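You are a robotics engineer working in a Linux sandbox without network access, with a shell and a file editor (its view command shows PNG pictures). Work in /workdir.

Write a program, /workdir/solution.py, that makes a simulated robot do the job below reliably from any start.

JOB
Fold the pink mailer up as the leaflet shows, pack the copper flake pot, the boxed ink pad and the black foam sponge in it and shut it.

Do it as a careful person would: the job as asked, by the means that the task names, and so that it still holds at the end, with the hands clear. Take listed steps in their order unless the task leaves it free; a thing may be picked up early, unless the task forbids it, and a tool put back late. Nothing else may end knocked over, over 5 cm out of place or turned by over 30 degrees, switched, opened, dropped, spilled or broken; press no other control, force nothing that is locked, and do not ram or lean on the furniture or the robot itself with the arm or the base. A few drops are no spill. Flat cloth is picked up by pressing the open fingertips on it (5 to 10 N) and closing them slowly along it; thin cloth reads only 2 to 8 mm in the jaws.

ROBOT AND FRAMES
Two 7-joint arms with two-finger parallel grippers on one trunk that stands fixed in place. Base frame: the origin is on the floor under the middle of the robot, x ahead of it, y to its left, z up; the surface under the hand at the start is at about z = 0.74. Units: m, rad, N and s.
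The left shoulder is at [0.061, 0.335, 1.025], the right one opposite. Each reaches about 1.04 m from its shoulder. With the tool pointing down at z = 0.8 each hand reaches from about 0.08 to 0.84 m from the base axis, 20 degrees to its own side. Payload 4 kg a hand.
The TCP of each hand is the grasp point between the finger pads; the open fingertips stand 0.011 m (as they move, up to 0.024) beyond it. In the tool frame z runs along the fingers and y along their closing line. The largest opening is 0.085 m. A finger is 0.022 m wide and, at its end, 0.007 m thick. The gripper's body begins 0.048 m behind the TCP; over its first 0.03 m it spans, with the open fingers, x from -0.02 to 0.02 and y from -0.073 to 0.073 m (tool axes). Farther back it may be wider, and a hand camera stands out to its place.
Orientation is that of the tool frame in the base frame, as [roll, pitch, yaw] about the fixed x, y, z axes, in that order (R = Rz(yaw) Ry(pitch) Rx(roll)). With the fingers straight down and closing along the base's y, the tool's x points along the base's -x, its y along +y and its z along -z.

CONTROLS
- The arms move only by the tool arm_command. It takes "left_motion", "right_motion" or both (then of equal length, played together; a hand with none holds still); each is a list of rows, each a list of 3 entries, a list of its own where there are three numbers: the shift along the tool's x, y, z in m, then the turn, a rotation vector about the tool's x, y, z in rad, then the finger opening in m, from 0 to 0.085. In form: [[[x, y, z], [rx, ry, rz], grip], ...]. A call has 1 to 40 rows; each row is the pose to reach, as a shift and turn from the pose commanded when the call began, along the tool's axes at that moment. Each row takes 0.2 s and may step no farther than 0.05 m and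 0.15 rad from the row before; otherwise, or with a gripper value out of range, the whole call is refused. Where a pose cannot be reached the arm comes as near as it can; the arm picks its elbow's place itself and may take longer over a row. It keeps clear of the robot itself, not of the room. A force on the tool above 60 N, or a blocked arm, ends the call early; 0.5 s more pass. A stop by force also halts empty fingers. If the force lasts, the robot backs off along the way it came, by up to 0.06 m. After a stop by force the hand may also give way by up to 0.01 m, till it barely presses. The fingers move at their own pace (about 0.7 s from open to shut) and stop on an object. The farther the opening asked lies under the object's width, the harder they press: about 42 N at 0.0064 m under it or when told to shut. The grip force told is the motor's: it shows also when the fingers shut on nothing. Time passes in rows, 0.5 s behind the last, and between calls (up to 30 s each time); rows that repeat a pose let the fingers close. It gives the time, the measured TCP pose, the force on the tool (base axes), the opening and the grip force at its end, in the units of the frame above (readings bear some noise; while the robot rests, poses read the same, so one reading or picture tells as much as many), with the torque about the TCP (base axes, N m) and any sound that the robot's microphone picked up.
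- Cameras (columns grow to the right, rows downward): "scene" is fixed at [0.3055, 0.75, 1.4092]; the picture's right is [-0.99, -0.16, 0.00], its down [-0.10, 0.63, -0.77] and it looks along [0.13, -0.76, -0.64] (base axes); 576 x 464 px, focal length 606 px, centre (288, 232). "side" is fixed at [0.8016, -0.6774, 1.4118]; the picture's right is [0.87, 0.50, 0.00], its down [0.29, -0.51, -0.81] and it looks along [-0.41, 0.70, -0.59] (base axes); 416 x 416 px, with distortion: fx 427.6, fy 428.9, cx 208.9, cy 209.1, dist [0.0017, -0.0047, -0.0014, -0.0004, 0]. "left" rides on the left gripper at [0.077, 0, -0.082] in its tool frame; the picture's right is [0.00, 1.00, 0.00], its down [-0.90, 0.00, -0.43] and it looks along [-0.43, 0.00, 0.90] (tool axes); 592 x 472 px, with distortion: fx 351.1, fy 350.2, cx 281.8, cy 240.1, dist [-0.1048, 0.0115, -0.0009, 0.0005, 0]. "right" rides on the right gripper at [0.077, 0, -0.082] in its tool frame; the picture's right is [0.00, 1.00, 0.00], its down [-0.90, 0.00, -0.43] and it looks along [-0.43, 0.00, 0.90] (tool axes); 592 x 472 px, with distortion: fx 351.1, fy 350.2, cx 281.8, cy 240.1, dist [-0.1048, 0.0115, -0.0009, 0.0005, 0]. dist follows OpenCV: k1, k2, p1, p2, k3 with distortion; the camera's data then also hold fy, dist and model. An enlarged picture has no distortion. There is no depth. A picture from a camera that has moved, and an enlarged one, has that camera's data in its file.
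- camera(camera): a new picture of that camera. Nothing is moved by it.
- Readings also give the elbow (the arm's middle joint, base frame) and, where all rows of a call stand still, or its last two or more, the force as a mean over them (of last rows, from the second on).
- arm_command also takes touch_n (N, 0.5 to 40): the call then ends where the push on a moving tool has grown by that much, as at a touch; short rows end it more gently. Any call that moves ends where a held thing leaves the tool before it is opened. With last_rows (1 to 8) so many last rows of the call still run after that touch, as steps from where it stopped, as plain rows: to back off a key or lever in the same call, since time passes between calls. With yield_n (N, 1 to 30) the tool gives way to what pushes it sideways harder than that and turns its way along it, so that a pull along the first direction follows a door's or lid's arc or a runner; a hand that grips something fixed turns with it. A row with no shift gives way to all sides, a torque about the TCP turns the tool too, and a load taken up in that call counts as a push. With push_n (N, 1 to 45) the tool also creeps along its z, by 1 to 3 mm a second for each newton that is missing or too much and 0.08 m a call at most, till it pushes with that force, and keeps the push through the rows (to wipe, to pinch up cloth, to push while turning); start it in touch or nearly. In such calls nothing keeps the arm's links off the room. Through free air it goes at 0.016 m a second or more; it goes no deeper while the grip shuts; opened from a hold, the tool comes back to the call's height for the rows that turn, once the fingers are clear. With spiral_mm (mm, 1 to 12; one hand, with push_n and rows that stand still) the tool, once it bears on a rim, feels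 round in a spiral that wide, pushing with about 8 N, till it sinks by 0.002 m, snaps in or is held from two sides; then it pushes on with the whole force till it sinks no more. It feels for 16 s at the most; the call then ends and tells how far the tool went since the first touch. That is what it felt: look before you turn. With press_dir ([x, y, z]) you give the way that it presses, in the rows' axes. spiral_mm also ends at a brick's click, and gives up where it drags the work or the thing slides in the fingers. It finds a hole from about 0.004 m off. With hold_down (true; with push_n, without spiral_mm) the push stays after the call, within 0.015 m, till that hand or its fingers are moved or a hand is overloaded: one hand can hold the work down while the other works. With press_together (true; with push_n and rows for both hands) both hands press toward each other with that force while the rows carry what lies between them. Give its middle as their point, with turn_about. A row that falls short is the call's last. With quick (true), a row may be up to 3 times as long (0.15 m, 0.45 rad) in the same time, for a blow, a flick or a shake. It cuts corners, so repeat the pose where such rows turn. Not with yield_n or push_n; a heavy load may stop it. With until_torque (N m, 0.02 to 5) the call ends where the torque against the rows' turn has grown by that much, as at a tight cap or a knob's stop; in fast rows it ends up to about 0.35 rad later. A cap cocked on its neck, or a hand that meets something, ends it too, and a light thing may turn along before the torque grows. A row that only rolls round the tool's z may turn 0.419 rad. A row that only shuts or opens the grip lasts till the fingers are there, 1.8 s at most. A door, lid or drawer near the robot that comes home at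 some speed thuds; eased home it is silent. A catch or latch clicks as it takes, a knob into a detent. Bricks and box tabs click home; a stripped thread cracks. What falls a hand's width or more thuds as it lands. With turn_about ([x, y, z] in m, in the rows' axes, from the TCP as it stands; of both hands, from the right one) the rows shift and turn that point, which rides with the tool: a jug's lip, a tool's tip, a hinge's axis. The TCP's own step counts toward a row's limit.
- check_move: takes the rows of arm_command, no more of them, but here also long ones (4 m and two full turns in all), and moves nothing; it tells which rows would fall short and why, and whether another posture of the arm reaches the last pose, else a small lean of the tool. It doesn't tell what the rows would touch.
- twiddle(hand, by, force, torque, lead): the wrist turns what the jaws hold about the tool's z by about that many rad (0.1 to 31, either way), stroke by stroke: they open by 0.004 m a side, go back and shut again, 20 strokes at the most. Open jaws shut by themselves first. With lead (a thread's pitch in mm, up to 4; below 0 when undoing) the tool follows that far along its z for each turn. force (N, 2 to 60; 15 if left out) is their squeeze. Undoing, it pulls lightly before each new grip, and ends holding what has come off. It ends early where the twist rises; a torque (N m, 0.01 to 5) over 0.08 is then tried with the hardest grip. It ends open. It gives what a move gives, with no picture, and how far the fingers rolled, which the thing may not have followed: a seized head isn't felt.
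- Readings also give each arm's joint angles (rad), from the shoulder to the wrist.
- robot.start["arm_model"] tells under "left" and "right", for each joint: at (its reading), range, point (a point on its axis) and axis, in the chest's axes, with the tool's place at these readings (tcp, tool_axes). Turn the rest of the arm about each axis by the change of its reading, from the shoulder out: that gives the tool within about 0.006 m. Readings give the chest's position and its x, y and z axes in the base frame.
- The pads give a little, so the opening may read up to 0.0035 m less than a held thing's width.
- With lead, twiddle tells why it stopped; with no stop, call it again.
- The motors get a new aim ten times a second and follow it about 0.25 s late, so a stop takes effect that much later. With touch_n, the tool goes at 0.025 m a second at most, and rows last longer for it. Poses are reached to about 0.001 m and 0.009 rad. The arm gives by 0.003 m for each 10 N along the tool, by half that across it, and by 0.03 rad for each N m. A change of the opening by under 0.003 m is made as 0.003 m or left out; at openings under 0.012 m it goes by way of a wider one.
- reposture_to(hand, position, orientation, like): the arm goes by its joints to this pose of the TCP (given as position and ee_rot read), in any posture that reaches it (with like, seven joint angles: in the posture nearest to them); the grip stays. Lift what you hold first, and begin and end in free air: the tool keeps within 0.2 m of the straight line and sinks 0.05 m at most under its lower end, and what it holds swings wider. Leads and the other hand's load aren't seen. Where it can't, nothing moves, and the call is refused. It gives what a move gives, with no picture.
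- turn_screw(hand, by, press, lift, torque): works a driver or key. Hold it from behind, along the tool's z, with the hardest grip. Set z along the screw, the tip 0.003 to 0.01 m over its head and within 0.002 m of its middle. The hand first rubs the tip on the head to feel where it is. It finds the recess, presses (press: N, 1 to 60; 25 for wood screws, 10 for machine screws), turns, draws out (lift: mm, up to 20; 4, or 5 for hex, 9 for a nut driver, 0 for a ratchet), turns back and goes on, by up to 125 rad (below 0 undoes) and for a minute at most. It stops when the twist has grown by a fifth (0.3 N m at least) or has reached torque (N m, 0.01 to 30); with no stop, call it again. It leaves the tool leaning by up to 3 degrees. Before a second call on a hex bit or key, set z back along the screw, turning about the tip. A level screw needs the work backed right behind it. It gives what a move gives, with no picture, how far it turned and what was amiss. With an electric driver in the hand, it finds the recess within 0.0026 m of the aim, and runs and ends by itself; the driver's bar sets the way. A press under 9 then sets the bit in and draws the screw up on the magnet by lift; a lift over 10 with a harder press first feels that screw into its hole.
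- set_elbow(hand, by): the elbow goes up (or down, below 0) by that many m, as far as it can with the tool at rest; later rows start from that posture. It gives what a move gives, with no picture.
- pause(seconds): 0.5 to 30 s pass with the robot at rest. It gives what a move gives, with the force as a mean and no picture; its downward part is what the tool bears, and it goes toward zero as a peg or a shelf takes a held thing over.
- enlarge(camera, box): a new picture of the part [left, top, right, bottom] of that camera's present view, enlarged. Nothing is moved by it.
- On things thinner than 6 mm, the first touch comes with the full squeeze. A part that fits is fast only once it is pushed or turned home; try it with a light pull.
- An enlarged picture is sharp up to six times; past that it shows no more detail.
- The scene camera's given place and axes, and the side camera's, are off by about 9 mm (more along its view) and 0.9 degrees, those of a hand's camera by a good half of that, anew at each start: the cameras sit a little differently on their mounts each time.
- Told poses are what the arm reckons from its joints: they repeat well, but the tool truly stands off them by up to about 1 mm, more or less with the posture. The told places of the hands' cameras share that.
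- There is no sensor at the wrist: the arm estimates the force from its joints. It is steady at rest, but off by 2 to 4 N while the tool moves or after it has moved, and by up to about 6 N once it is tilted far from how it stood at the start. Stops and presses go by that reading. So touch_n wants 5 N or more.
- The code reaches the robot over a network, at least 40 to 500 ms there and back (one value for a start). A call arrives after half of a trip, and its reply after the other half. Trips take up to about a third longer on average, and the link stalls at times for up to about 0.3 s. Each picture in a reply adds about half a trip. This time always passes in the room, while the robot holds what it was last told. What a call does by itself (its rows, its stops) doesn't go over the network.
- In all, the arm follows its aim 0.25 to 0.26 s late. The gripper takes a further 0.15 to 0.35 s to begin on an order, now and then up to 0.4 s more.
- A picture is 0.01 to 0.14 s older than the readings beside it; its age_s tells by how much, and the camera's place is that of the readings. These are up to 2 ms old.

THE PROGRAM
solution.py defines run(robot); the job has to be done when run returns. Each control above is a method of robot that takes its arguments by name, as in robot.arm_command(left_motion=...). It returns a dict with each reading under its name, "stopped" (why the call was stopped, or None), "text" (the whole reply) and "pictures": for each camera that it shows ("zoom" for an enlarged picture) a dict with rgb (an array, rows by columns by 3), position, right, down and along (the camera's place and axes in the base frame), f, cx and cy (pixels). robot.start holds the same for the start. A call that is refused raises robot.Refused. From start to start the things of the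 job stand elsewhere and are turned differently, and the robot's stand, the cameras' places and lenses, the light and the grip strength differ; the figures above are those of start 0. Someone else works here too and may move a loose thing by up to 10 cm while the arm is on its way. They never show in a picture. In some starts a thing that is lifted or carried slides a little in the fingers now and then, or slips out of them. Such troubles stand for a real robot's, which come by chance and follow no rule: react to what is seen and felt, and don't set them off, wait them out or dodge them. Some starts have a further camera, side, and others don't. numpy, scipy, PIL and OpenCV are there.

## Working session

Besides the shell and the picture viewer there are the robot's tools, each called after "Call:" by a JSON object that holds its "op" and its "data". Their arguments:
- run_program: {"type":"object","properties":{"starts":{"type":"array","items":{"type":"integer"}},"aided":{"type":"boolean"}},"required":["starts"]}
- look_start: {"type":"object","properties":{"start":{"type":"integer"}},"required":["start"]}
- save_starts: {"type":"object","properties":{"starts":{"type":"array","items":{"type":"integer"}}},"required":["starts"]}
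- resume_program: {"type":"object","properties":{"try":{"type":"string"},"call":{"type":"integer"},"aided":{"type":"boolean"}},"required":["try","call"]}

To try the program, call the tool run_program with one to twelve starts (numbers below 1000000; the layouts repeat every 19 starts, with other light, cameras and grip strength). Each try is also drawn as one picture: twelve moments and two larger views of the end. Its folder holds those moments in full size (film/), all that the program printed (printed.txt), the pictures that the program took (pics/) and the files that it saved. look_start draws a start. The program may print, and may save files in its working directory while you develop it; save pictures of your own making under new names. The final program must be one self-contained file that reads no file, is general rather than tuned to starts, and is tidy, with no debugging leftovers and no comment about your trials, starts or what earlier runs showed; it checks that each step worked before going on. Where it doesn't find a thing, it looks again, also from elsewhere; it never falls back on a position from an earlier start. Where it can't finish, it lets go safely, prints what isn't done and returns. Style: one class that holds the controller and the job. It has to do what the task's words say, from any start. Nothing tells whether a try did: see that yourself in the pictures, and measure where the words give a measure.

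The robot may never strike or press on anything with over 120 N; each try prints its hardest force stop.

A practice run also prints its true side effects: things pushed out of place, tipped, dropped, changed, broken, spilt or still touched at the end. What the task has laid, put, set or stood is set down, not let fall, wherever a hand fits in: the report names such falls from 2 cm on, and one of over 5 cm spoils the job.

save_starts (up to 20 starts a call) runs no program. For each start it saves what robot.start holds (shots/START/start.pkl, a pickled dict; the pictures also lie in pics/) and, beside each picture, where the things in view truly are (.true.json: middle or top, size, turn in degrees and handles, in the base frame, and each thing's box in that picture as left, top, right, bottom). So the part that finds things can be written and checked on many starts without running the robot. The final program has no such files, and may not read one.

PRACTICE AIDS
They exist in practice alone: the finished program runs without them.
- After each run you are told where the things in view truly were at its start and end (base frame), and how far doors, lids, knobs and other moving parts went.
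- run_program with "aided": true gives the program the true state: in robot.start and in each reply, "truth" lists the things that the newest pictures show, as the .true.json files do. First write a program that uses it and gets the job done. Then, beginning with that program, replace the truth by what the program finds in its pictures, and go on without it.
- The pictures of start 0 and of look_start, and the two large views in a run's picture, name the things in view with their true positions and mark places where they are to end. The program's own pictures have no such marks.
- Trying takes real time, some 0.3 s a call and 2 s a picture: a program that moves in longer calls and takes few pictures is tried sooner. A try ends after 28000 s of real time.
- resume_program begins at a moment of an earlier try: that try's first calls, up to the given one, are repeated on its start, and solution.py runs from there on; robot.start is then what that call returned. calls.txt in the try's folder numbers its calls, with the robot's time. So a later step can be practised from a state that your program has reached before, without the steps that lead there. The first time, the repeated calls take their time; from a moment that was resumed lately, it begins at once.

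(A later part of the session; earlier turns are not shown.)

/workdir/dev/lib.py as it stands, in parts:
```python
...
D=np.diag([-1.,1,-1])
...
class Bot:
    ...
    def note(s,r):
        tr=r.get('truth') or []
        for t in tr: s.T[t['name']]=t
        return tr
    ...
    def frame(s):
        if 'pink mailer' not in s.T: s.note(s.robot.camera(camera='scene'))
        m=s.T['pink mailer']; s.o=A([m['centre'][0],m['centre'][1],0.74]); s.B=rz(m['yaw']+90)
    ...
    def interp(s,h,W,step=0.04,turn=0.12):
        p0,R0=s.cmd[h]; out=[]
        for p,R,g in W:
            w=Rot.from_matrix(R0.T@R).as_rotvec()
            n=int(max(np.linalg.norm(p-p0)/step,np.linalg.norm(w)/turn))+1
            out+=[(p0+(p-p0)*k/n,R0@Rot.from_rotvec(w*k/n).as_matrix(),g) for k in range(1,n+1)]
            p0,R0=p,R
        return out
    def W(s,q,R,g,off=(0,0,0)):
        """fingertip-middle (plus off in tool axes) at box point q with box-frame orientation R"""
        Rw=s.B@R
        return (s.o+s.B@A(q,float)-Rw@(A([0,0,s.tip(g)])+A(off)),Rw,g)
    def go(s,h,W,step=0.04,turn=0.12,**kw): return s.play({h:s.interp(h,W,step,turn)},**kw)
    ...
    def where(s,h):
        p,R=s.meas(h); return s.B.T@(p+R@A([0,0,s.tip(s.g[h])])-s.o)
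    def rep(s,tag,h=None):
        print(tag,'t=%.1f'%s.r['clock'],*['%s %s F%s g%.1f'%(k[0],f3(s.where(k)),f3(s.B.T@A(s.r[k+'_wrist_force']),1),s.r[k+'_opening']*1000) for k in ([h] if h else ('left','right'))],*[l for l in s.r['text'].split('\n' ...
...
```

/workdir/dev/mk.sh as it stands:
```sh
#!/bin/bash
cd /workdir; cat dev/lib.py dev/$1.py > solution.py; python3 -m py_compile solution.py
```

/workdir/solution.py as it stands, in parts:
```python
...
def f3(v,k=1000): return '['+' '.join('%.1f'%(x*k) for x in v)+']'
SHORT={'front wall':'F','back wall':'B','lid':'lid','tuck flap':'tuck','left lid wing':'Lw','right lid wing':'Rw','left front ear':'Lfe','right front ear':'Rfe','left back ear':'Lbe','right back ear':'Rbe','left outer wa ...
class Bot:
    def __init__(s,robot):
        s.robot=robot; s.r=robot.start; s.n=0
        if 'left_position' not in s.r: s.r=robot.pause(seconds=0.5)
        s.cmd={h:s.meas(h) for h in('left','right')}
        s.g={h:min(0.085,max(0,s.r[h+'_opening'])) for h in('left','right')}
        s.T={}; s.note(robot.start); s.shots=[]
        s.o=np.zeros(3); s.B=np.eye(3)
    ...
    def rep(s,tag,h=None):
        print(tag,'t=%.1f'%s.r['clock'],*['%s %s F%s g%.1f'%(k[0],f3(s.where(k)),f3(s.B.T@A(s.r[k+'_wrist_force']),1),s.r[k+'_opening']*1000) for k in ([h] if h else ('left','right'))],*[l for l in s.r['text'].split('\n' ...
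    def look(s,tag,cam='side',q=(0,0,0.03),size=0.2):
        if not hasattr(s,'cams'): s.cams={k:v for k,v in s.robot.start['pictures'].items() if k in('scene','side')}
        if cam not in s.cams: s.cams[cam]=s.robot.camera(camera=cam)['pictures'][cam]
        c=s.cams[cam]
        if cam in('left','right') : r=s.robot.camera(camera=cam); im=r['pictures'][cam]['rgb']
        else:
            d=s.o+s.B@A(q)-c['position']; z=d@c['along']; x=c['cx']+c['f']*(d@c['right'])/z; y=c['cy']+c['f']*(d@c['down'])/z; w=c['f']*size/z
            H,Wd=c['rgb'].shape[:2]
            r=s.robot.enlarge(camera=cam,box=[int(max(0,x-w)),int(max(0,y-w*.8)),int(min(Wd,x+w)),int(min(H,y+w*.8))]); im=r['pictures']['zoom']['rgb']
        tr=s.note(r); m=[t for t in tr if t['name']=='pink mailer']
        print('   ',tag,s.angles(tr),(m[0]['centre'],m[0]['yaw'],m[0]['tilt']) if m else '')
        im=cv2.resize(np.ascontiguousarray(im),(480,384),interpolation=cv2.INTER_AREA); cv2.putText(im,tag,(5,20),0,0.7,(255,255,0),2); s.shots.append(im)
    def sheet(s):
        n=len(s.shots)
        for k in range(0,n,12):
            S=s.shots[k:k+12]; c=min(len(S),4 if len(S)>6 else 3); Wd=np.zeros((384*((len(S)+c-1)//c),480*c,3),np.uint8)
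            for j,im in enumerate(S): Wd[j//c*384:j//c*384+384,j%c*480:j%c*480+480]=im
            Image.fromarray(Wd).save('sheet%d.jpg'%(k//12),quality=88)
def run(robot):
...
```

```bash
cd /workdir && cat > dev/geo.py <<'E'
"""offline tools: arm IK, hand + mailer models, clearance, drawing"""
import numpy as np,pickle,cv2
from scipy.spatial.transform import Rotation as Rot
from scipy.spatial import cKDTree
from PIL import Image
A=np.array; D=np.diag([-1.,1,-1])
def rx(a): return Rot.from_euler('x',a,degrees=True).as_matrix()
def ry(a): return Rot.from_euler('y',a,degrees=True).as_matrix()
def rz(a): return Rot.from_euler('z',a,degrees=True).as_matrix()
_s=pickle.load(open('/workdir/shots/8/start.pkl','rb')); AM=_s['arm_model']; CH=A(_s['chest position'])
def rod(a,t):
    K=A([[0,-a[2],a[1]],[a[2],0,-a[0]],[-a[1],a[0],0]]); return np.eye(3)+np.sin(t)*K+(1-np.cos(t))*K@K
def fk(h,q):
    m=AM[h]; R=np.eye(3); t=CH.copy(); P=[];X=[]
    for i in range(7):
        p=A(m['point'][i]); a=A(m['axis'][i]); a=a/np.linalg.norm(a); P.append(R@p+t); X.append(R@a)
        Ri=rod(a,q[i]-m['at'][i]); t=t+R@(p-Ri@p); R=R@Ri
    return R@A(m['tcp'])+t,R@A(m['tool_axes']).T,A(P),A(X)
LIM=A(AM['left']['range'])
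def ik(h,q,p,R,n=30,null=0.1):
    q=A(q,float); mid=LIM.mean(1); half=(LIM[:,1]-LIM[:,0])/2
    for it in range(n):
        pc,Rc,P,X=fk(h,q); e=np.r_[p-pc,0.3*Rot.from_matrix(R@Rc.T).as_rotvec()]
        J=np.vstack([np.cross(X,pc-P).T,0.3*X.T]); Ji=J.T@np.linalg.inv(J@J.T+1e-4*np.eye(6))
        s=(q-mid)/half; dq=Ji@e+((np.eye(7)-Ji@J)@(-null*s**7) if it<n-4 else 0)
        dq*=min(1,0.2/np.abs(dq).max()); q=np.clip(q+dq,LIM[:,0],LIM[:,1])
    pc,Rc,P,X=fk(h,q)
    return q,np.linalg.norm(p-pc)+0.3*Rot.from_matrix(R@Rc.T).magnitude()
def tip(g): return float(np.interp(g,[0,.02,.04,.055,.07,.085],[.024,.024,.0224,.0199,.016,.0108]))
def boxpts(lo,hi,d=3.):
    g=[np.linspace(a,b,max(2,int(abs(b-a)/d)+2)) for a,b in zip(lo,hi)]; G=np.stack(np.meshgrid(*g,indexing='ij'),-1)
    m=np.ones(G.shape[:3],bool); m[1:-1,1:-1,1:-1]=False; return G[m]
def bar(a,b,r,w):
    a=A(a,float);b=A(b,float);L=np.linalg.norm(b-a); t=(b-a)/L; n=A([-t[1],t[0]]); B=boxpts((-w,-r*.7,-r),(w,L+r*.7,r),4)
    yz=a+B[:,1:2]*t+B[:,2:3]*n; return np.c_[B[:,0],yz]
_H={}
def hand(g):
    """dict part -> points in tool frame (m)"""
    k=round(g*1000)
    if k in _H: return _H[k]
    h=k/2; t=tip(g)*1000; J=A([7.8+h,t-44.9]); an=np.arctan2(J[1]+77,J[0]-12.7)-np.arctan2(43,37.6)
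    K=A([30.6,-83.6])+A([[np.cos(an),-np.sin(an)],[np.sin(an),np.cos(an)]])@A([31.5,-4]); M=J+A([17.8,-6.5])
    tipb=np.vstack([boxpts((-11,h,t-37.5),(11,h+4,t),2.5),boxpts((-11,h+4,t-37.5),(11,h+6.7,t-1),2.5),boxpts((-7.5,h+6.7,t-40),(7.5,h+13,t-7))])
    link=np.vstack([bar((12.7,-77),J,6,19),bar(J,M,6,12),bar(M,K,6,12.5),bar((30.6,-83.6),K,6,6)])
    a=np.linspace(0,2*np.pi,40); cyl=A([[37.5*np.cos(x),37.5*np.sin(x),z] for x in a for z in np.arange(-310,-102,8)])
    body=np.vstack([cyl,boxpts((-15,-22,-70),(15,22,-50),4),boxpts((-16,-42,-103),(16,42,-70),5),boxpts((-53,-18,-121),(-31,18,-85),5),boxpts((35,-45,-165),(77,45,-137),6)])
    cam=np.vstack([boxpts((-12.5,-18,-12.5),(12.5,18,12.5),4)@ry(-25).T+A([80,0,-99]),boxpts((38,-8,-124),(68,8,-108),6)])
    m=A([1,-1,1]); _H[k]={'fing+':tipb/1e3,'fing-':tipb*m/1e3,'link':np.vstack([link,link*m])/1e3,'body':body/1e3,'cam':cam/1e3}
    return _H[k]
def rect(u0,u1,v0,v1): return [(u0,v0),(u1,v0),(u1,v1),(u0,v1)]
PAN={'base':(None,None,rect(-56.5,56.5,-93.5,93.5)),
 'F':('base',('u',-56.5,-1),rect(-120,-56.5,-90,90)),'B':('base',('u',56.5,1),rect(56.5,120,-90,90)),
 'lid':('B',('u',120,1),rect(120,229.5,-82,82)),'tuck':('lid',('u',229.5,1),[(229.5,-77.5),(270,-77.5),(282,-71),(286.5,-59),(286.5,59),(282,71),(270,77.5),(229.5,77.5)])}
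for S,s in(('L',1),('R',-1)):
    m=lambda P,k=1:[(u*k,v*s) for u,v in P]
    ear=[(117.5,90),(115.5,119),(102,142.5),(63,142.5),(60,139),(60,90)]
    PAN[S+'fe']=('F',('v',90*s,s),m(ear,-1)); PAN[S+'be']=('B',('v',90*s,s),m(ear))
    PAN[S+'o']=('base',('v',93.5*s,s),m(rect(-58,58,93.5,157))); PAN[S+'t']=(S+'o',('v',157*s,s),m(rect(-54,54,157,163.3)))
    PAN[S+'i']=(S+'t',('v',163.3*s,s),m([(-54,163.3),(54,163.3),(51.5,224),(-51.5,224)]))
    PAN[S+'w']=('lid',('v',82*s,s),m([(123,82),(126,94),(132,105),(141,117),(152,127),(168,136.5),(204,136.5),(223,82)]))
def frames(a):
    """panel -> (R,t): flat box coords (m; mid plane z=.0015) -> box coords"""
    F={'base':(np.eye(3),np.zeros(3))}
    for n,(par,hg,_) in PAN.items():
        if par is None: continue
        R0,t0=F[par]; th=a.get(n,0)
        if hg[0]=='u': R=ry(-th*hg[2]); p=A([hg[1]/1e3,0,0.0015])
        else: R=rx(th*hg[2]); p=A([0,hg[1]/1e3,0.0015])
        F[n]=(R0@R,t0+R0@(p-R@p))
    return F
def pdist(P,poly):
    poly=A(poly)/1e3; a=poly; e=np.roll(poly,-1,0)-poly; d=P[:,None,:2]-a; t=np.clip((d*e).sum(-1)/(e*e).sum(-1),0,1)
    dd=np.linalg.norm(d-t[...,None]*e,axis=-1).min(1); cr=e[:,0]*d[...,1]-e[:,1]*d[...,0]; ins=(cr>0).all(1)|(cr<0).all(1)
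    dz=np.abs(P[:,2]-0.0015)-0.0015
    return np.where(ins,dz,np.hypot(dd,np.maximum(dz,0)))
def clear(poses,a,lim=0.008):
    """poses: {hand:(tcp,R,g)} in box frame; returns list of near pairs"""
    F=frames(a); out=[]; allp={}
    for h,(p,R,g) in poses.items():
        H={k:v@R.T+p for k,v in hand(g).items()}; allp[h]=np.vstack(list(H.values()))
        for k,P in H.items():
            if P[:,2].min()<lim: out.append((h[0]+':'+k,'table',P[:,2].min()))
            for n,(Rn,tn) in F.items():
                Q=(P-tn)@Rn; Q=Q[np.abs(Q[:,2])<lim+0.003]
                if len(Q):
                    d=pdist(Q,PAN[n][2]).min()
                    if d<lim: out.append((h[0]+':'+k,n,d))
    s=' '.join('%s-%s %.0f'%(x,y,d*1e3) for x,y,d in out)
    if len(allp)==2: s+=' | hands %.0f'%(cKDTree(allp['left']).query(allp['right'])[0].min()*1e3)
    return s
def draw(poses,a,views=((0,90),(90,0),(0,0)),size=420,span=0.5,c=(0.03,0,0.08)):
    F=frames(a); ims=[]
    for az,el in views:
        fw=rz(az)@ry(el)@A([1,0,0]); rt=rz(az)@A([0,-1,0]); dn=np.cross(fw,rt); im=np.full((size,size,3),255,np.uint8)
        px=lambda P:np.c_[(P-c)@rt,(P-c)@dn]*size/span+size/2
        for h,(p,R,g) in poses.items():
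            for k,v in hand(g).items():
                X=px(v@R.T+p).astype(int); X=X[(X>=0).all(1)&(X<size).all(1)]; im[X[:,1],X[:,0]]=(0,0,200) if h=='left' else (0,130,0)
        for n,(R,t) in F.items():
            P=np.c_[A(PAN[n][2])/1e3,np.full(len(PAN[n][2]),0.0015)]@R.T+t; cv2.polylines(im,[px(P).astype(np.int32)],True,(220,0,60),1,cv2.LINE_AA)
        ims.append(im)
    return np.hstack(ims)
def T(q,R,g,off=(0,0,0)): return (A(q,float)-R@(A([0,0,tip(g)])+A(off)),R,g)
Q0={'left':[0.07,0.48,-0.46,1.32,0.21,1.39,2.62],'right':[0.56,0.55,1.0,1.51,-0.47,1.34,-2.65]}
def reach(h,path,o,q=None,verbose=False):
    """follow box-frame path (dense); returns worst error and joint ranges"""
    q=A(Q0[h] if q is None else q); worst=0; Q=[]; p0,R0=fk(h,q)[:2]
    for p,R,g in path:
        p=p+o; w=Rot.from_matrix(R0.T@R).as_rotvec(); n=int(max(np.linalg.norm(p-p0)/0.05,np.linalg.norm(w)/0.15))+1
        for k in range(1,n+1): q,e=ik(h,q,p0+(p-p0)*k/n,R0@Rot.from_rotvec(w*k/n).as_matrix(),8 if k<n else 20)
        p0,R0=p,R; worst=max(worst,e); Q.append(q)
        if verbose: print(np.degrees(q).round(),round(e,3))
    return worst,A(Q)
E
cat > tmp/r1.py <<'E'
import sys; sys.path.insert(0,'dev'); from geo import *
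np.set_printoptions(suppress=True,linewidth=160)
# side pinch overbend: left hand, tool in the wall plane, phi from "up the wall" towards +v
def pinch(sign,a,phi,r,v,cam):
    # sign=-1 front, +1 back
    up=A([sign*np.cos(np.radians(a)),0,np.sin(np.radians(a))]); z=-(np.cos(np.radians(phi))*up+np.sin(np.radians(phi))*A([0,1,0]))
    y=np.cross(up,[0,1,0])*cam; R=np.stack([np.cross(y,z),y,z],1)
    return T(A([sign*0.0565,v,0.0015])+r*up,R,0.003)
for x in (0.35,0.45,0.57):
  for sign,phi,r,v in((-1,0,0.03,0.04),(-1,30,0.03,0.04),(-1,45,0.03,0.06),(1,60,0.035,0.085)):
    for cam in (1,-1):
        P=[pinch(sign,a,phi,r,v,cam) for a in (90,60,90,115,138)]
        yaw=np.degrees(np.arctan2(*(P[0][1][[1,0],0])))
        pre=[(A([0,0.1,0.2]),rz(k)@D,0) for k in ((0,90) if P[0][1][1,0]<0 else (0,90,180,270))]
        e,Q=reach('left',pre+P,A([x,0,0.74]))
        print(x,sign,phi,'camv %.1f'%P[0][1][1,0],'err %.3f'%e,np.degrees(Q[-4]).round(),np.degrees(Q[-1]).round())
for sign,phi,r,v in((-1,30,0.03,0.04),(1,60,0.035,0.085),(1,50,0.035,0.085)):
  for cam in (1,-1):
    for a in (60,90,138):
        p=pinch(sign,a,phi,r,v,cam); print(sign,phi,a,'camv %.1f'%p[1][1,0],clear({'left':p},{'F':a if sign<0 else 78,'B':a if sign>0 else 0}))
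E
python3 tmp/r1.py
```

```text
0.35 -1 0 camv -1.0 err 0.000 [110.  42.  43. 136.  36.   4. -23.] [ 14.  67. -31.  75.   1.  82.  51.]
0.35 -1 0 camv 1.0 err 0.000 [ 114.   44.   48.  137.  -30.    4. -137.] [  37.   63.   14.   76.  -31.   90. -101.]
0.35 -1 30 camv -0.9 err 0.260 [ 32.  59. -39. 145. -28. -86.  71.] [ -4.  64. -30.  97. -19.  59.  73.]
0.35 -1 30 camv 0.9 err 0.230 [ 24.  72. -58. 145. -38. -98. -96.] [ 11.  59.  -5.  97. -40.  68. -88.]
0.35 -1 45 camv -0.7 err 0.361 [-13.  90. -43. 145.   8. -95. 120.] [-19.  69. -34. 106. -24.  49.  85.]
0.35 -1 45 camv 0.7 err 0.325 [  12.   80.  -10.  145. -148.  106.   92.] [ -37.  100.  -79.  106. -138.  -57.   23.]
0.35 1 60 camv -0.5 err 0.000 [-33.  74. -43. 102. -24.  44. 101.] [-52.  96. -43. 143.  40. -33. 133.]
0.35 1 60 camv 0.5 err 0.000 [ -8.  62.  -3. 103. -61.  68. -49.] [ -22.   79.  -10.  144. -113.   71.   98.]
0.45 -1 0 camv -1.0 err 0.000 [ 91.  43.  41. 130.  27.  -0.   1.] [ 17.  75. -24.  48.  -1. 101.  57.]
0.45 -1 0 camv 1.0 err 0.000 [  91.   43.   41.  130.  -32.   -0. -120.] [  30.   73.   13.   49.  -28.  105. -107.]
0.45 -1 30 camv -0.9 err 0.068 [  8.  53. -38. 145. -14. -58.  88.] [ -1.  69. -27.  74. -18.  75.  70.]
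0.45 -1 30 camv 0.9 err 0.091 [  51.   46.   22.  145. -156.   61.   36.] [ 16.  66.   8.  75. -44.  87. -91.]
0.45 -1 45 camv -0.7 err 0.074 [-27.  77. -51. 145.   2. -52. 118.] [-16.  73. -34.  85. -20.  64.  77.]
0.45 -1 45 camv 0.7 err 0.084 [  10.   58.    1.  145. -137.   73.   63.] [  3.  66.  -1.  86. -48.  78. -82.]
0.45 1 60 camv -0.5 err 0.000 [-25.  76. -39.  81. -25.  59.  95.] [-52.  96. -58. 127.  30. -14. 133.]
0.45 1 60 camv 0.5 err 0.000 [ -4.  67.   1.  82. -60.  79. -63.] [ -20.   70.  -14.  128. -109.   62.   74.]
0.57 -1 0 camv -1.0 err 0.184 [ 68.  43.  31. 117.  28.   3.  14.] [ 26. 105. -22.   2.  -1. 117.  61.]
0.57 -1 0 camv 1.0 err 0.299 [  71.   45.   35.  117.  -32.    3. -108.] [  17.  105.   19.    2.  -48.  117. -138.]
0.57 -1 30 camv -0.9 err 0.000 [ -2.  50. -34. 130.  -5. -31.  90.] [  4.  84. -28.  33. -14. 101.  62.]
0.57 -1 30 camv 0.9 err 0.000 [  33.   44.   14.  132. -142.   42.   33.] [  11.   81.    2.   33.  -41.  105. -109.]
0.57 -1 45 camv -0.7 err 0.000 [-31.  71. -54. 128.   1. -23. 116.] [ -9.  81. -34.  52. -18.  85.  68.]
0.57 -1 45 camv 0.7 err 0.000 [   1.   52.   -6.  130. -125.   49.   44.] [  2.  77.  -2.  53. -45.  93. -98.]
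0.57 1 60 camv -0.5 err 0.000 [-15.  85. -38.  45. -22.  79.  84.] [-47.  98. -67. 106.  20.   3. 137.]
0.57 1 60 camv 0.5 err 0.000 [ -4.  80.  -2.  46. -56.  89. -84.] [-26.  72. -28. 107. -96.  44.  52.]
-1 30 60 camv -0.9 l:fing+-F -0 l:fing--F -0 l:link-F 2
-1 30 90 camv -0.9 l:fing+-F -0 l:fing--F 0 l:link-F 2
-1 30 138 camv -0.9 l:fing+-F -0 l:fing--F -0 l:link-F 2
-1 30 60 camv 0.9 l:fing+-F -0 l:fing--F -0 l:link-F 2
-1 30 90 camv 0.9 l:fing+-F 0 l:fing--F -0 l:link-F 2
-1 30 138 camv 0.9 l:fing+-F -0 l:fing--F -0 l:link-F 2
1 60 60 camv -0.5 l:fing+-B -0 l:fing+-Lbe -0 l:fing--B -0 l:fing--Lbe -0 l:link-Lbe 2 l:link-Lw 7
1 60 90 camv -0.5 l:fing+-B 0 l:fing+-Lbe 0 l:fing--B -0 l:fing--Lbe -0 l:link-Lbe 2 l:link-Lw 7
1 60 138 camv -0.5 l:fing+-B -0 l:fing+-Lbe -0 l:fing--B -0 l:fing--Lbe -0 l:link-table 0 l:link-Lbe 2 l:link-Lo 0 l:link-Lt -1 l:link-Li -1 l:link-Lw 7
1 60 60 camv 0.5 l:fing+-B -0 l:fing+-Lbe -0 l:fing--B -0 l:fing--Lbe -0 l:link-Lbe 2 l:link-Lw 7 l:cam-table 4
1 60 90 camv 0.5 l:fing+-B -0 l:fing+-Lbe -0 l:fing--B 0 l:fing--Lbe 0 l:link-Lbe 2 l:link-Lw 7
1 60 138 camv 0.5 l:fing+-B -0 l:fing+-Lbe -0 l:fing--B 0 l:fing--Lbe -0 l:link-table 0 l:link-Lbe 2 l:link-Lo 0 l:link-Lt -1 l:link-Li -1 l:link-Lw 7 l:body-table 1 l:cam-table -3 l:cam-Li -1
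1 50 60 camv -0.6 l:fing+-B -0 l:fing+-Lbe -0 l:fing+-Lw 8 l:fing--B -0 l:fing--Lbe -0 l:fing--Lw 8 l:link-Lbe 2 l:link-Lw 2 l:body-Lw 5
1 50 90 camv -0.6 l:fing+-B 0 l:fing+-Lbe 0 l:fing+-Lw 8 l:fing--B -0 l:fing--Lbe -0 l:fing--Lw 8 l:link-Lbe 2 l:link-Lw 2 l:body-Lw 5
1 50 138 camv -0.6 l:fing+-B -0 l:fing+-Lbe -0 l:fing+-Lw 8 l:fing--B -0 l:fing--Lbe -0 l:fing--Lw 8 l:link-Lfe 2 l:link-Lbe 2 l:link-Lo 7 l:link-Lt 6 l:link-Li 7 l:link-Lw 2 l:body-Lw 5
1 50 60 camv 0.6 l:fing+-B -0 l:fing+-Lbe -0 l:fing+-Lw 8 l:fing--B -0 l:fing--Lbe -0 l:fing--Lw 8 l:link-Lbe 2 l:link-Lw 2 l:body-Lw -1
1 50 90 camv 0.6 l:fing+-B -0 l:fing+-Lbe -0 l:fing+-Lw 8 l:fing--B 0 l:fing--Lbe 0 l:fing--Lw 8 l:link-Lbe 2 l:link-Lw 2 l:body-Lw -1
1 50 138 camv 0.6 l:fing+-B -0 l:fing+-Lbe -0 l:fing+-Lw 8 l:fing--B -0 l:fing--Lbe -0 l:fing--Lw 8 l:link-Lfe 2 l:link-Lbe 2 l:link-Lo 7 l:link-Lt 6 l:link-Li 7 l:link-Lw 2 l:body-Lw -1
```

```bash
cd /workdir && cat > dev/e7.py <<'E'
def pose(b):
    b.note(b.robot.camera(camera='scene')); m=b.T['pink mailer']; return m['centre'][:2],m['yaw']+90
def exp(b):
    b.frame(); b.B=rz(1.5)
    b.go('right',[(A([0.45,-0.4,1.05]),D,0.085)])
    for lean,depth in ((0,0.002),(0,0.005),(15,0.004)):
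        b.frame()
        R=rz(90)@D@ry(lean)
        b.go('left',[b.W([0.0,0,0.05],R,0.085),b.W([0.0,0,0.008+0.003*(lean>0)],R,0.085)])
        z=0.003-depth+0.003*(lean>0)
        b.go('left',[b.W([0.0,0,z],R,0.085)]*3); b.rep('press','left'); print(pose(b))
        b.go('left',[b.W([-0.03,0,z],R,0.085)],step=0.01); b.rep('drag','left'); print(pose(b))
        b.go('left',[b.W([-0.03,0,z],rz(20)@R,0.085)],turn=0.06); b.rep('turn','left'); print(pose(b))
        b.go('left',[b.W([0,0,z],R,0.085)],step=0.01,turn=0.06); b.rep('back','left'); print(pose(b))
        b.go('left',[b.W([0,0,0.05],R,0.085)])
E
dev/mk.sh e7
```

```text
(no output)
```

Call:
{"op": "run_program", "data": {"starts": [8], "aided": true}}

```text
start 8: the program ran to its end; ended at 42 s after 31 calls; force stops 0; side effects: none; picture: runs/021_start8/film.png
truly, at the start (base frame, m): pink mailer middle [0.376, 0.015, 0.741], turned -89.0 degrees; copper flake pot middle [0.301, 0.36, 0.756], turned 168.0 degrees; pink mailer inside top [0.38, 0.015, 0.743], turned -89.0 degrees; boxed ink pad middle [0.312, -0.302, 0.751], turned -135.0 degrees; black foam sponge middle [0.442, -0.252, 0.749]; pink mailer right inner wall middle [0.381, -0.179, 0.741], turned to 0.0 degrees (shut 90.0, open 0.0); pink mailer right back ear middle [0.466, -0.098, 0.741], turned to 0.0 degrees (shut 90.0, open 0.0); pink mailer right wall top middle [0.38, -0.145, 0.741], turned to 0.0 degrees (shut 90.0, open 0.0); pink mailer right lid wing middle [0.554, -0.086, 0.741], turned to 0.0 degrees (shut 90.0, open 0.0); pink mailer right outer wall middle [0.379, -0.11, 0.741], turned to -0.0 degrees (shut 90.0, open 0.0); pink mailer left back ear middle [0.46, 0.132, 0.741], turned to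 0.0 degrees (shut 90.0, open 0.0); pink mailer left wall top middle [0.372, 0.175, 0.741], turned to 0.0 degrees (shut 90.0, open 0.0); pink mailer left outer wall middle [0.373, 0.14, 0.741], turned to -0.0 degrees (shut 90.0, open 0.0); pink mailer left inner wall middle [0.371, 0.209, 0.741], turned to 0.0 degrees (shut 90.0, open 0.0); pink mailer right front ear middle [0.292, -0.102, 0.741], turned to -0.0 degrees (shut 90.0, open 0.0); pink mailer left lid wing middle [0.548, 0.125, 0.741], turned to 0.0 degrees (shut 90.0, open 0.0)
truly, at the end (base frame, m): pink mailer middle [0.376, 0.02, 0.741], turned -104.0 degrees; copper flake pot middle [0.301, 0.36, 0.756], turned 168.0 degrees; pink mailer inside top [0.38, 0.019, 0.743], turned -104.0 degrees; boxed ink pad middle [0.312, -0.302, 0.751], turned -135.0 degrees; black foam sponge middle [0.442, -0.252, 0.749]; pink mailer front wall middle [0.291, 0.042, 0.742], turned to 0.0 degrees (shut 90.0, open 0.0); pink mailer back wall middle [0.461, -0.001, 0.741], turned to -0.0 degrees (shut 90.0, open 0.0); pink mailer right outer wall middle [0.345, -0.101, 0.742], turned to 0.0 degrees (shut 90.0, open 0.0); pink mailer left outer wall middle [0.406, 0.142, 0.742], turned to 0.0 degrees (shut 90.0, open 0.0); pink mailer right front ear middle [0.263, -0.07, 0.742], turned to 0.0 degrees (shut 90.0, open 0.0); pink mailer left front ear middle [0.32, 0.153, 0.742], turned to 0.0 degrees (shut 90.0, open 0.0); pink mailer right back ear middle [0.431, -0.112, 0.742], turned to 0.0 degrees (shut 90.0, open 0.0); pink mailer left back ear middle [0.488, 0.111, 0.742], turned to 0.0 degrees (shut 90.0, open 0.0); pink mailer right wall top middle [0.336, -0.135, 0.742], turned to 0.0 degrees (shut 90.0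, open 0.0); pink mailer left wall top middle [0.415, 0.175, 0.742], turned to 0.0 degrees (shut 90.0, open 0.0); pink mailer lid middle [0.545, -0.022, 0.741], turned to 0.0 degrees (shut 90.0, open 0.0)
truly, parts that move: pink mailer right inner wall turns from 90 (shut) to 0 (open) degrees: 0 at the start, 0 to 0 on the way, 0 at the end; pink mailer right back ear turns from 90 (shut) to 0 (open) degrees: 0 at the start, 0 to 0 on the way, 0 at the end; pink mailer right wall top turns from 90 (shut) to 0 (open) degrees: 0 at the start, 0 to 0 on the way, 0 at the end; pink mailer right lid wing turns from 90 (shut) to 0 (open) degrees: 0 at the start, 0 to 0 on the way, 0 at the end; pink mailer right outer wall turns from 90 (shut) to 0 (open) degrees: -0 at the start, -0 to -0 on the way, 0 at the end; pink mailer left back ear turns from 90 (shut) to 0 (open) degrees: 0 at the start, 0 to 0 on the way, 0 at the end; pink mailer left wall top turns from 90 (shut) to 0 (open) degrees: 0 at the start, 0 to 0 on the way, 0 at the end; pink mailer left outer wall turns from 90 (shut) to 0 (open) degrees: -0 at the start, -0 to -0 on the way, 0 at the end
press t=7.4 l [-0.3 0.0 2.5] F[1.7 -2.0 2.3] g85.2
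([0.376, 0.015], 1.0)
drag t=9.8 l [-29.7 0.0 2.5] F[1.1 -0.5 3.1] g85.7
([0.363, 0.015], 1.0)
turn t=12.4 l [-30.7 -0.4 2.8] F[1.9 -1.6 3.8] g85.2
([0.362, 0.016], 2.0)
back t=15.1 l [-0.6 0.0 2.5] F[-0.3 -2.8 2.0] g85.2
([0.375, 0.014], -2.0)
press t=19.9 l [-0.2 0.3 2.4] F[-0.6 1.9 8.2] g85.7
([0.375, 0.014], -2.0)
drag t=22.4 l [-27.2 -1.3 2.2] F[3.0 -0.9 6.0] g85.9
([0.355, 0.014], -2.0)
turn t=25.0 l [-28.5 -1.9 2.0] F[2.2 -1.4 6.1] g85.9
([0.354, 0.015], -1.0)
back t=27.6 l [-1.5 -1.9 2.2] F[-1.7 -2.3 8.0] g85.7
([0.373, 0.017], -8.0)
press t=32.8 l [-0.5 0.3 5.2] F[0.0 -0.2 9.6] g85.7
([0.373, 0.017], -8.0)
drag t=34.8 l [-27.7 -0.4 5.3] F[1.5 -0.8 5.5] g85.9
([0.356, 0.019], -8.0)
turn t=37.5 l [-28.3 -1.2 5.2] F[3.2 -2.8 5.7] g85.7
([0.355, 0.02], -7.0)
back t=40.2 l [-0.2 -0.6 5.1] F[-1.8 -1.1 5.8] g85.7
([0.376, 0.02], -14.0)
```

```bash
cd /workdir && cat runs/021*/printed.txt
```

```text
press t=7.4 l [-0.3 0.0 2.5] F[1.7 -2.0 2.3] g85.2
([0.376, 0.015], 1.0)
drag t=9.8 l [-29.7 0.0 2.5] F[1.1 -0.5 3.1] g85.7
([0.363, 0.015], 1.0)
turn t=12.4 l [-30.7 -0.4 2.8] F[1.9 -1.6 3.8] g85.2
([0.362, 0.016], 2.0)
back t=15.1 l [-0.6 0.0 2.5] F[-0.3 -2.8 2.0] g85.2
([0.375, 0.014], -2.0)
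press t=19.9 l [-0.2 0.3 2.4] F[-0.6 1.9 8.2] g85.7
([0.375, 0.014], -2.0)
drag t=22.4 l [-27.2 -1.3 2.2] F[3.0 -0.9 6.0] g85.9
([0.355, 0.014], -2.0)
turn t=25.0 l [-28.5 -1.9 2.0] F[2.2 -1.4 6.1] g85.9
([0.354, 0.015], -1.0)
back t=27.6 l [-1.5 -1.9 2.2] F[-1.7 -2.3 8.0] g85.7
([0.373, 0.017], -8.0)
press t=32.8 l [-0.5 0.3 5.2] F[0.0 -0.2 9.6] g85.7
([0.373, 0.017], -8.0)
drag t=34.8 l [-27.7 -0.4 5.3] F[1.5 -0.8 5.5] g85.9
([0.356, 0.019], -8.0)
turn t=37.5 l [-28.3 -1.2 5.2] F[3.2 -2.8 5.7] g85.7
([0.355, 0.02], -7.0)
back t=40.2 l [-0.2 -0.6 5.1] F[-1.8 -1.1 5.8] g85.7
([0.376, 0.02], -14.0)
```

```bash
cd /workdir
cat > dev/core.py <<'E'
import cv2
import numpy as np
from scipy.spatial.transform import Rotation

A = np.array
DOWN = np.diag([-1.0, 1.0, -1.0])
LEFT, RIGHT = 1, -1
HAND = {LEFT: "left", RIGHT: "right"}
OPEN = 0.085
CARD = 0.003


def rot(axis, degrees):
    return Rotation.from_euler(axis, degrees, degrees=True).as_matrix()


def blank_panels():
    """The mailer's panels: name -> (parent, hinge point, hinge axis, outline).

    Coordinates are those of the flat blank: u runs from the middle of the base
    toward the lid, v to the left. A positive turn about the axis folds inward.
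    """
    def oblong(u0, u1, v0, v1):
        return [(u0, v0), (u1, v0), (u1, v1), (u0, v1)]

    tuck = [(229.5, 77.5), (270, 77.5), (282, 71), (286.5, 59)]
    panels = {
        "base": (None, (0, 0), (0, 1), oblong(-56.5, 56.5, -93.5, 93.5)),
        "front": ("base", (-56.5, 0), (0, 1), oblong(-120, -56.5, -90, 90)),
        "back": ("base", (56.5, 0), (0, -1), oblong(56.5, 120, -90, 90)),
        "lid": ("back", (120, 0), (0, -1), oblong(120, 229.5, -82, 82)),
        "tuck": ("lid", (229.5, 0), (0, -1), tuck + [(u, -v) for u, v in tuck[::-1]]),
    }
    ear = [(117.5, 90), (115.5, 119), (102, 142.5), (63, 142.5), (60, 139), (60, 90)]
    wing = [(123, 82), (126, 94), (132, 105), (141, 117), (152, 127), (168, 136.5),
            (204, 136.5), (223, 82)]
    for s in HAND:
        for name, parent, hinge, outline in (
                ("front ear", "front", 90, [(-u, v) for u, v in ear]),
                ("back ear", "back", 90, ear),
                ("outer", "base", 93.5, oblong(-58, 58, 93.5, 157)),
                ("top", ("outer", s), 157, oblong(-54, 54, 157, 163.3)),
                ("inner", ("top", s), 163.3, [(-54, 163.3), (54, 163.3), (51.5, 224), (-51.5, 224)]),
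                ("wing", "lid", 82, wing)):
            panels[name, s] = (parent, (0, s * hinge), (s, 0), [(u, s * v) for u, v in outline])
    return {name: (parent, A([*point, 1.5]) / 1000, A([*axis, 0.0]), A(outline) / 1000)
            for name, (parent, point, axis, outline) in panels.items()}


PANELS = blank_panels()


def panel_frame(name, folds):
    """Turn and shift that carry a panel from the flat blank to its folded place."""
    parent, point, axis, _ = PANELS[name]
    if parent is None:
        return np.eye(3), np.zeros(3)
    turn, shift = panel_frame(parent, folds)
    own = cv2.Rodrigues(axis * np.radians(folds.get(name, 0.0)))[0]
    return turn @ own, shift + turn @ (point - own @ point)


def tool(s, yaw, out=0.0, back=0.0):
    """Fingers down, spun by yaw, the hand leaning to side s and toward the lid."""
    return rot("x", -s * out) @ rot("y", back) @ rot("z", s * yaw) @ DOWN


def finger_length(grip):
    """How far the fingertips stand beyond the TCP."""
    return float(np.interp(grip, [0, 0.02, 0.04, 0.055, 0.07, 0.085],
                           [0.024, 0.024, 0.0224, 0.0199, 0.016, 0.0108]))


def finger_reach(turn, grip, way):
    """How far the fingertips' foremost corner stands out from their middle along way."""
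    x, y, z = turn.T @ way
    return 0.011 * abs(x) + max((grip / 2 + 0.004) * abs(y), (grip / 2 + 0.0067) * abs(y) - 0.001 * z)


class Job:
    def __init__(self, robot):
        self.robot = robot
        self.reply = robot.start
        self.aim = {s: (*self.measured(s), float(np.clip(self.opening(s), 0, OPEN))) for s in HAND}
        self.origin = A([0.45, 0.0, 0.74])
        self.axes = np.eye(3)

    # ---- arms

    def measured(self, s):
        angles = self.reply[HAND[s] + "_ee_rot"]
        return A(self.reply[HAND[s] + "_position"]), Rotation.from_euler("xyz", angles).as_matrix()

    def opening(self, s):
        return self.reply[HAND[s] + "_opening"]

    @staticmethod
    def swing_and_spin(s, turn):
        """Split an orientation into its lean and a spin within the wrist's range."""
        axis = np.cross([0, 0, -1.0], turn[:, 2])
        size = np.linalg.norm(axis)
        swing = axis * (np.arctan2(size, -turn[2, 2]) / size if size > 1e-9 else 0)
        flat = cv2.Rodrigues(swing)[0].T @ turn @ DOWN
        spin = np.degrees(np.arctan2(flat[1, 0], flat[0, 0]))
        return swing, s * ((s * spin + 45) % 360 - 45)

    def rows(self, s, stops, step, pace=0.12):
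        """Poses from the present aim through the stops, at most step and pace apart."""
        poses, last = [], self.aim[s]
        for stop in stops:
            (swing0, spin0), (swing1, spin1) = (self.swing_and_spin(s, p[1]) for p in (last, stop))
            angle = np.linalg.norm(swing1 - swing0) + np.radians(abs(spin1 - spin0))
            count = int(max(np.linalg.norm(stop[0] - last[0]) / step, angle / pace)) + 1
            for k in np.arange(1, count + 1) / count:
                turn = cv2.Rodrigues(swing0 + k * (swing1 - swing0))[0] @ rot("z", spin0 + k * (spin1 - spin0)) @ DOWN
                poses.append((last[0] + k * (stop[0] - last[0]), turn, stop[2]))
            last = stop
        return poses

    def move(self, stops, step=0.04, pace=0.12, **options):
        """Lead each hand through its stops. Tells whether the move ran to its end."""
        paths = {s: self.rows(s, own, step, pace) for s, own in stops.items()}
        length = max(map(len, paths.values()))
        for first in range(0, length, 40):
            motions = {}
            for s, path in paths.items():
                part = (path + path[-1:] * length)[first:min(length, first + 40)]
                place, turn, _ = self.aim[s]
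                motions[HAND[s] + "_motion"] = [
                    [(turn.T @ (p - place)).tolist(), Rotation.from_matrix(turn.T @ r).as_rotvec().tolist(), float(g)]
                    for p, r, g in part]
                self.aim[s] = part[-1]
            self.reply = self.robot.arm_command(**motions, **options)
            if self.reply["stopped"]:
                for s in paths:
                    self.aim[s] = (*self.measured(s), self.aim[s][2])
                return False
        return True

    def go(self, s, *stops, **options):
        return self.move({s: stops}, **options)

    def grip(self, s, grip):
        return self.go(s, *[(*self.aim[s][:2], grip)] * 4)

    # ---- poses, given in the mailer's frame

    def at(self, tip, turn, grip, offset=(0, 0, 0)):
        """The pose that puts the middle of the fingertips (plus offset, in tool axes) at tip."""
        turn = self.axes @ turn
        return self.origin + self.axes @ A(tip, float) - turn @ (A(offset) + [0, 0, finger_length(grip)]), turn, grip

    def against(self, point, way, turn, grip):
        """The pose in which the fingertips, pushing along way, just reach point."""
        way = A(way, float)
        return self.at(A(point) - way * finger_reach(turn, grip, way), turn, grip)

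    def behind(self, panel, uv, folds, turn, grip=0.0, gap=0.0):
        """The fingertips on the outer face of a panel, at its flat coordinates uv."""
        frame, shift = panel_frame(panel, folds)
        return self.against(frame @ [*uv, -gap] + shift, frame[:, 2], turn, grip)

    def astride(self, s, panel, uv, folds, slant, grip, gap=0.0, flip=1):
        """The fingertips either side of a wall at uv, come from its free edge and slant degrees from side s."""
        _, _, axis, _ = PANELS[panel]
        frame, shift = panel_frame(panel, folds)
        outward = np.cross(axis, [0, 0, 1.0])
        z = -np.cos(np.radians(slant)) * outward - np.sin(np.radians(slant)) * A([0, s, 0])
        y = A([0, 0, flip * s * axis[1]])
        return self.at(frame @ (A([*uv, CARD / 2]) - gap * z) + shift, frame @ np.c_[np.cross(y, z), y, z], grip)

    @staticmethod
    def raised(pose, height):
        return pose[0] + [0, 0, height], pose[1], pose[2]

    @staticmethod
    def drawn_back(pose, distance):
        return pose[0] - distance * pose[1][:, 2], pose[1], pose[2]
E
cat > dev/dbg.py <<'E'

import pickle
from PIL import Image
SHORT={'front wall':'F','back wall':'B','lid':'lid','tuck flap':'tuck','left lid wing':'Lw','right lid wing':'Rw','left front ear':'Lfe','right front ear':'Rfe','left back ear':'Lbe','right back ear':'Rbe','left outer wall':'Lo','left wall top':'Lt','left inner wall':'Li','right outer wall':'Ro','right wall top':'Rt','right inner wall':'Ri'}
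KEY={'F':'front','B':'back','lid':'lid','tuck':'tuck'}
for _S,_s in(('L',1),('R',-1)):
    for _a,_b in(('w','wing'),('fe','front ear'),('be','back ear'),('o','outer'),('t','top'),('i','inner')): KEY[_S+_a]=(_b,_s)
def f3(v,k=1000): return '['+' '.join('%.1f'%(x*k) for x in v)+']'
class _R:
    def __init__(s,r): s._r=r; s.start=r.start; s.Refused=r.Refused; s.n=0; s.T={}; s.fresh={}
    def __getattr__(s,k):
        f=getattr(s._r,k)
        def g(**kw):
            r=f(**kw); s.n+=1
            s.fresh={t['name']:t for t in r.get('truth') or []}; s.T.update(s.fresh)
            for l in r['text'].split('\n'):
                if any(w in l for w in('sound','heard','out of reach','short','keeps clear','stopped')): print('   >>',s.n,l[:200])
            return r
        return g
class Dev(Job):
    def __init__(s,robot):
        r=_R(robot)
        if 'left_position' not in r.start: r.start=r.pause(seconds=0.5)
        Job.__init__(s,r); s.shots=[]; s.cams={}; s.folds={}
    def truth(s,tag='',cams=('scene','side'),set=True,size=0.2,q=(0.02,0,0.05),show=None):
        T={}
        for cam in cams:
            if cam==show:
                if cam not in s.cams: s.cams[cam]=s.robot.camera(camera=cam)['pictures'][cam]; T.update(s.robot.fresh)
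                if 'pink mailer' in T and set: s.origin=A([*T['pink mailer']['centre'][:2],0.74])
                c=s.cams[cam]; d=s.origin+s.axes@A(q)-c['position']; z=d@c['along']; x=c['cx']+c['f']*(d@c['right'])/z; y=c['cy']+c['f']*(d@c['down'])/z; w=c['f']*size/z
                H,Wd=c['rgb'].shape[:2]
                r=s.robot.enlarge(camera=cam,box=[int(max(0,x-w)),int(max(0,y-w*.8)),int(min(Wd,x+w)),int(min(H,y+w*.8))]); im=r['pictures']['zoom']['rgb']
                im=cv2.resize(np.ascontiguousarray(im),(480,384),interpolation=cv2.INTER_AREA); cv2.putText(im,tag,(5,20),0,0.7,(255,255,0),2); s.shots.append(im)
            else: s.robot.camera(camera=cam)
            T.update(s.robot.fresh)
        an={SHORT[k[12:]]:t['now'] for k,t in T.items() if 'now' in t and k[12:] in SHORT}
        s.folds.update({KEY[k]:v for k,v in an.items()})
        m=T.get('pink mailer')
        if m and set: s.origin=A([*m['centre'][:2],0.74]); s.axes=rot('z',m['yaw']+90)
        print('  #%d'%s.robot.n,tag,' '.join('%s=%.0f'%kv for kv in sorted(an.items()) if abs(kv[1])>0.7),(m['centre'],m['yaw']+90,m['tilt']) if m else '')
    def see(s,tag,cam='side',**kw): s.truth(tag,show=cam,**kw)
    def where(s,h):
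        p,R=s.measured(h); return s.axes.T@(p+R@A([0,0,finger_length(s.aim[h][2])])-s.origin)
    def rep(s,tag,*hs):
        print(tag,'#%d t=%.0f'%(s.robot.n,s.reply['clock']),*['%s %s e%s F%s g%.1f'%(HAND[k][0],f3(s.where(k)),f3(s.axes.T@(s.measured(k)[0]-s.aim[k][0])),f3(s.axes.T@A(s.reply[HAND[k]+'_wrist_force']),1),s.opening(k)*1000) for k in hs or HAND])
    def joints(s,h): print(HAND[h],np.degrees(s.reply[HAND[h]+'_joint angles']).round())
    def sheet(s):
        for k in range(0,len(s.shots),12):
            S=s.shots[k:k+12]; c=min(len(S),4 if len(S)>6 else 3); Wd=np.zeros((384*((len(S)+c-1)//c),480*c,3),np.uint8)
            for j,im in enumerate(S): Wd[j//c*384:j//c*384+384,j%c*480:j%c*480+480]=im
            Image.fromarray(Wd).save('sheet%d.jpg'%(k//12),quality=88)
def run(robot):
    b=Dev(robot)
    try: exp(b)
    finally: b.sheet()
E
cat > dev/st.py <<'E'

    # ---- folds

    def park(self, *sides):
        """Hands straight up, then out to their own sides."""
        self.move({s: [self.raised(self.aim[s], max(0.0, 1.0 - self.aim[s][0][2])),
                       (A([0.42, s * 0.36, 1.02]), tool(s, 90), self.aim[s][2])] for s in sides})

    def settle_arms(self):
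        for s in HAND:
            self.go(s, (A([0.42, s * 0.36, 1.05]), *self.aim[s][1:]))
            turn = tool(s, 90)
            self.reply = self.robot.reposture_to(
                hand=HAND[s], position=[0.42, s * 0.36, 1.05], orientation=Rotation.from_matrix(turn).as_euler("xyz").tolist(),
                like=[0.0, 0.25, 0.0, 1.6, 0.0, 1.3, s * 1.5])
            self.aim[s] = (A([0.42, s * 0.36, 1.05]), turn, self.aim[s][2])

    def hold_down(self, s, uv, turn, grip=OPEN, depth=0.016):
        pose = self.against([*uv, CARD], [0, 0, -1], turn, grip)
        self.go(s, self.raised(pose, 0.15), self.raised(pose, 0.005))
        self.go(s, self.raised(pose, -depth), self.raised(pose, -depth), step=0.01)

    def lift_front_edge(self, s):
        turn, grip = tool(s, 90, back=-5), 0.035
        def pad(angle, radius, height=0.0):
            a = np.radians(angle)
            return self.at([-0.0565 - radius * np.cos(a), s * 0.035, height - 0.0008 + radius * np.sin(a)], turn, grip, (0, s * grip / 2, 0))
        self.go(s, pad(0, 0.069, 0.12), pad(0, 0.069, 0.008))
        self.go(s, pad(0, 0.069))
        self.go(s, pad(0, 0.053), step=0.003)
        self.go(s, *[pad(a, 0.053 - 0.0001 * min(a, 20)) for a in range(5, 51, 5)], step=0.003)
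        self.go(s, pad(50, 0.085), pad(30, 0.1))

    def raise_front(self, s, to):
        turn = tool(s, 90, back=-25)
        self.go(s, self.against([-0.14, s * 0.035, 0.03], [0, 0, -1], turn, 0.0))
        self.go(s, self.against([-0.135, s * 0.035, 0.0005], [0, 0, -1], turn, 0.0), self.against([-0.112, s * 0.035, 0.0005], [0, 0, -1], turn, 0.0), step=0.01)
        arc = [self.behind("front", (-0.107, s * 0.035), {"front": a}, turn) for a in np.linspace(20, to, 10)]
        self.go(s, *arc, step=0.015)
        return arc
E
cat > dev/mk2.sh <<'E'
#!/bin/bash
cd /workdir; cat dev/core.py dev/st.py dev/dbg.py dev/$1.py > solution.py; python3 -m py_compile solution.py
E
chmod +x dev/mk2.sh
cat > dev/x1.py <<'E'
def exp(b):
    b.settle_arms(); b.joints(1); b.joints(-1)
    b.truth('start'); s=RIGHT
    b.hold_down(-s,(0.022,s*0.02),tool(-s,180,back=22)); b.rep('hold',-s)
    b.lift_front_edge(s); b.truth('lifted')
    arc=b.raise_front(s,140); b.rep('top'); b.see('140',size=0.15,set=False)
    b.go(s,*arc[-2:3:-1]); b.truth('rest')
    b.park(LEFT,RIGHT); b.truth('parked')
E
dev/mk2.sh x1; python3 - <<'E'
import sys; sys.path.insert(0,'/workdir/dev'); from geo import *
np.set_printoptions(suppress=True,precision=2)
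for h,s in(('left',1),('right',-1)):
    print(h,ik(h,[0,.25,0,1.6,0,1.3,s*1.5],A([.42,s*.36,1.05]),rz(s*90)@D,null=0))
    R=rz(s*90)@D; print(R[:,1])
E
```

```text
left (array([-0.08,  0.14,  0.01,  1.7 , -0.  ,  1.31,  1.66]), np.float64(1.58910983145342e-16))
[-1.  0.  0.]
right (array([-0.41,  0.16, -0.38,  1.69,  0.06,  1.31,  1.59]), np.float64(2.0367974014015626e-16))
[1. 0. 0.]
```

```bash
cd /workdir && sed -i 's/1.3, s \* 1.5\]/1.3, 1.5]/' dev/st.py && sed -i "s/'right':\[0.56,0.55,1.0,1.51,-0.47,1.34,-2.65\]/'right':[0.07,0.48,-0.46,1.32,0.21,1.39,2.62]/" dev/geo.py && dev/mk2.sh x1
```

```text
(no output)
```

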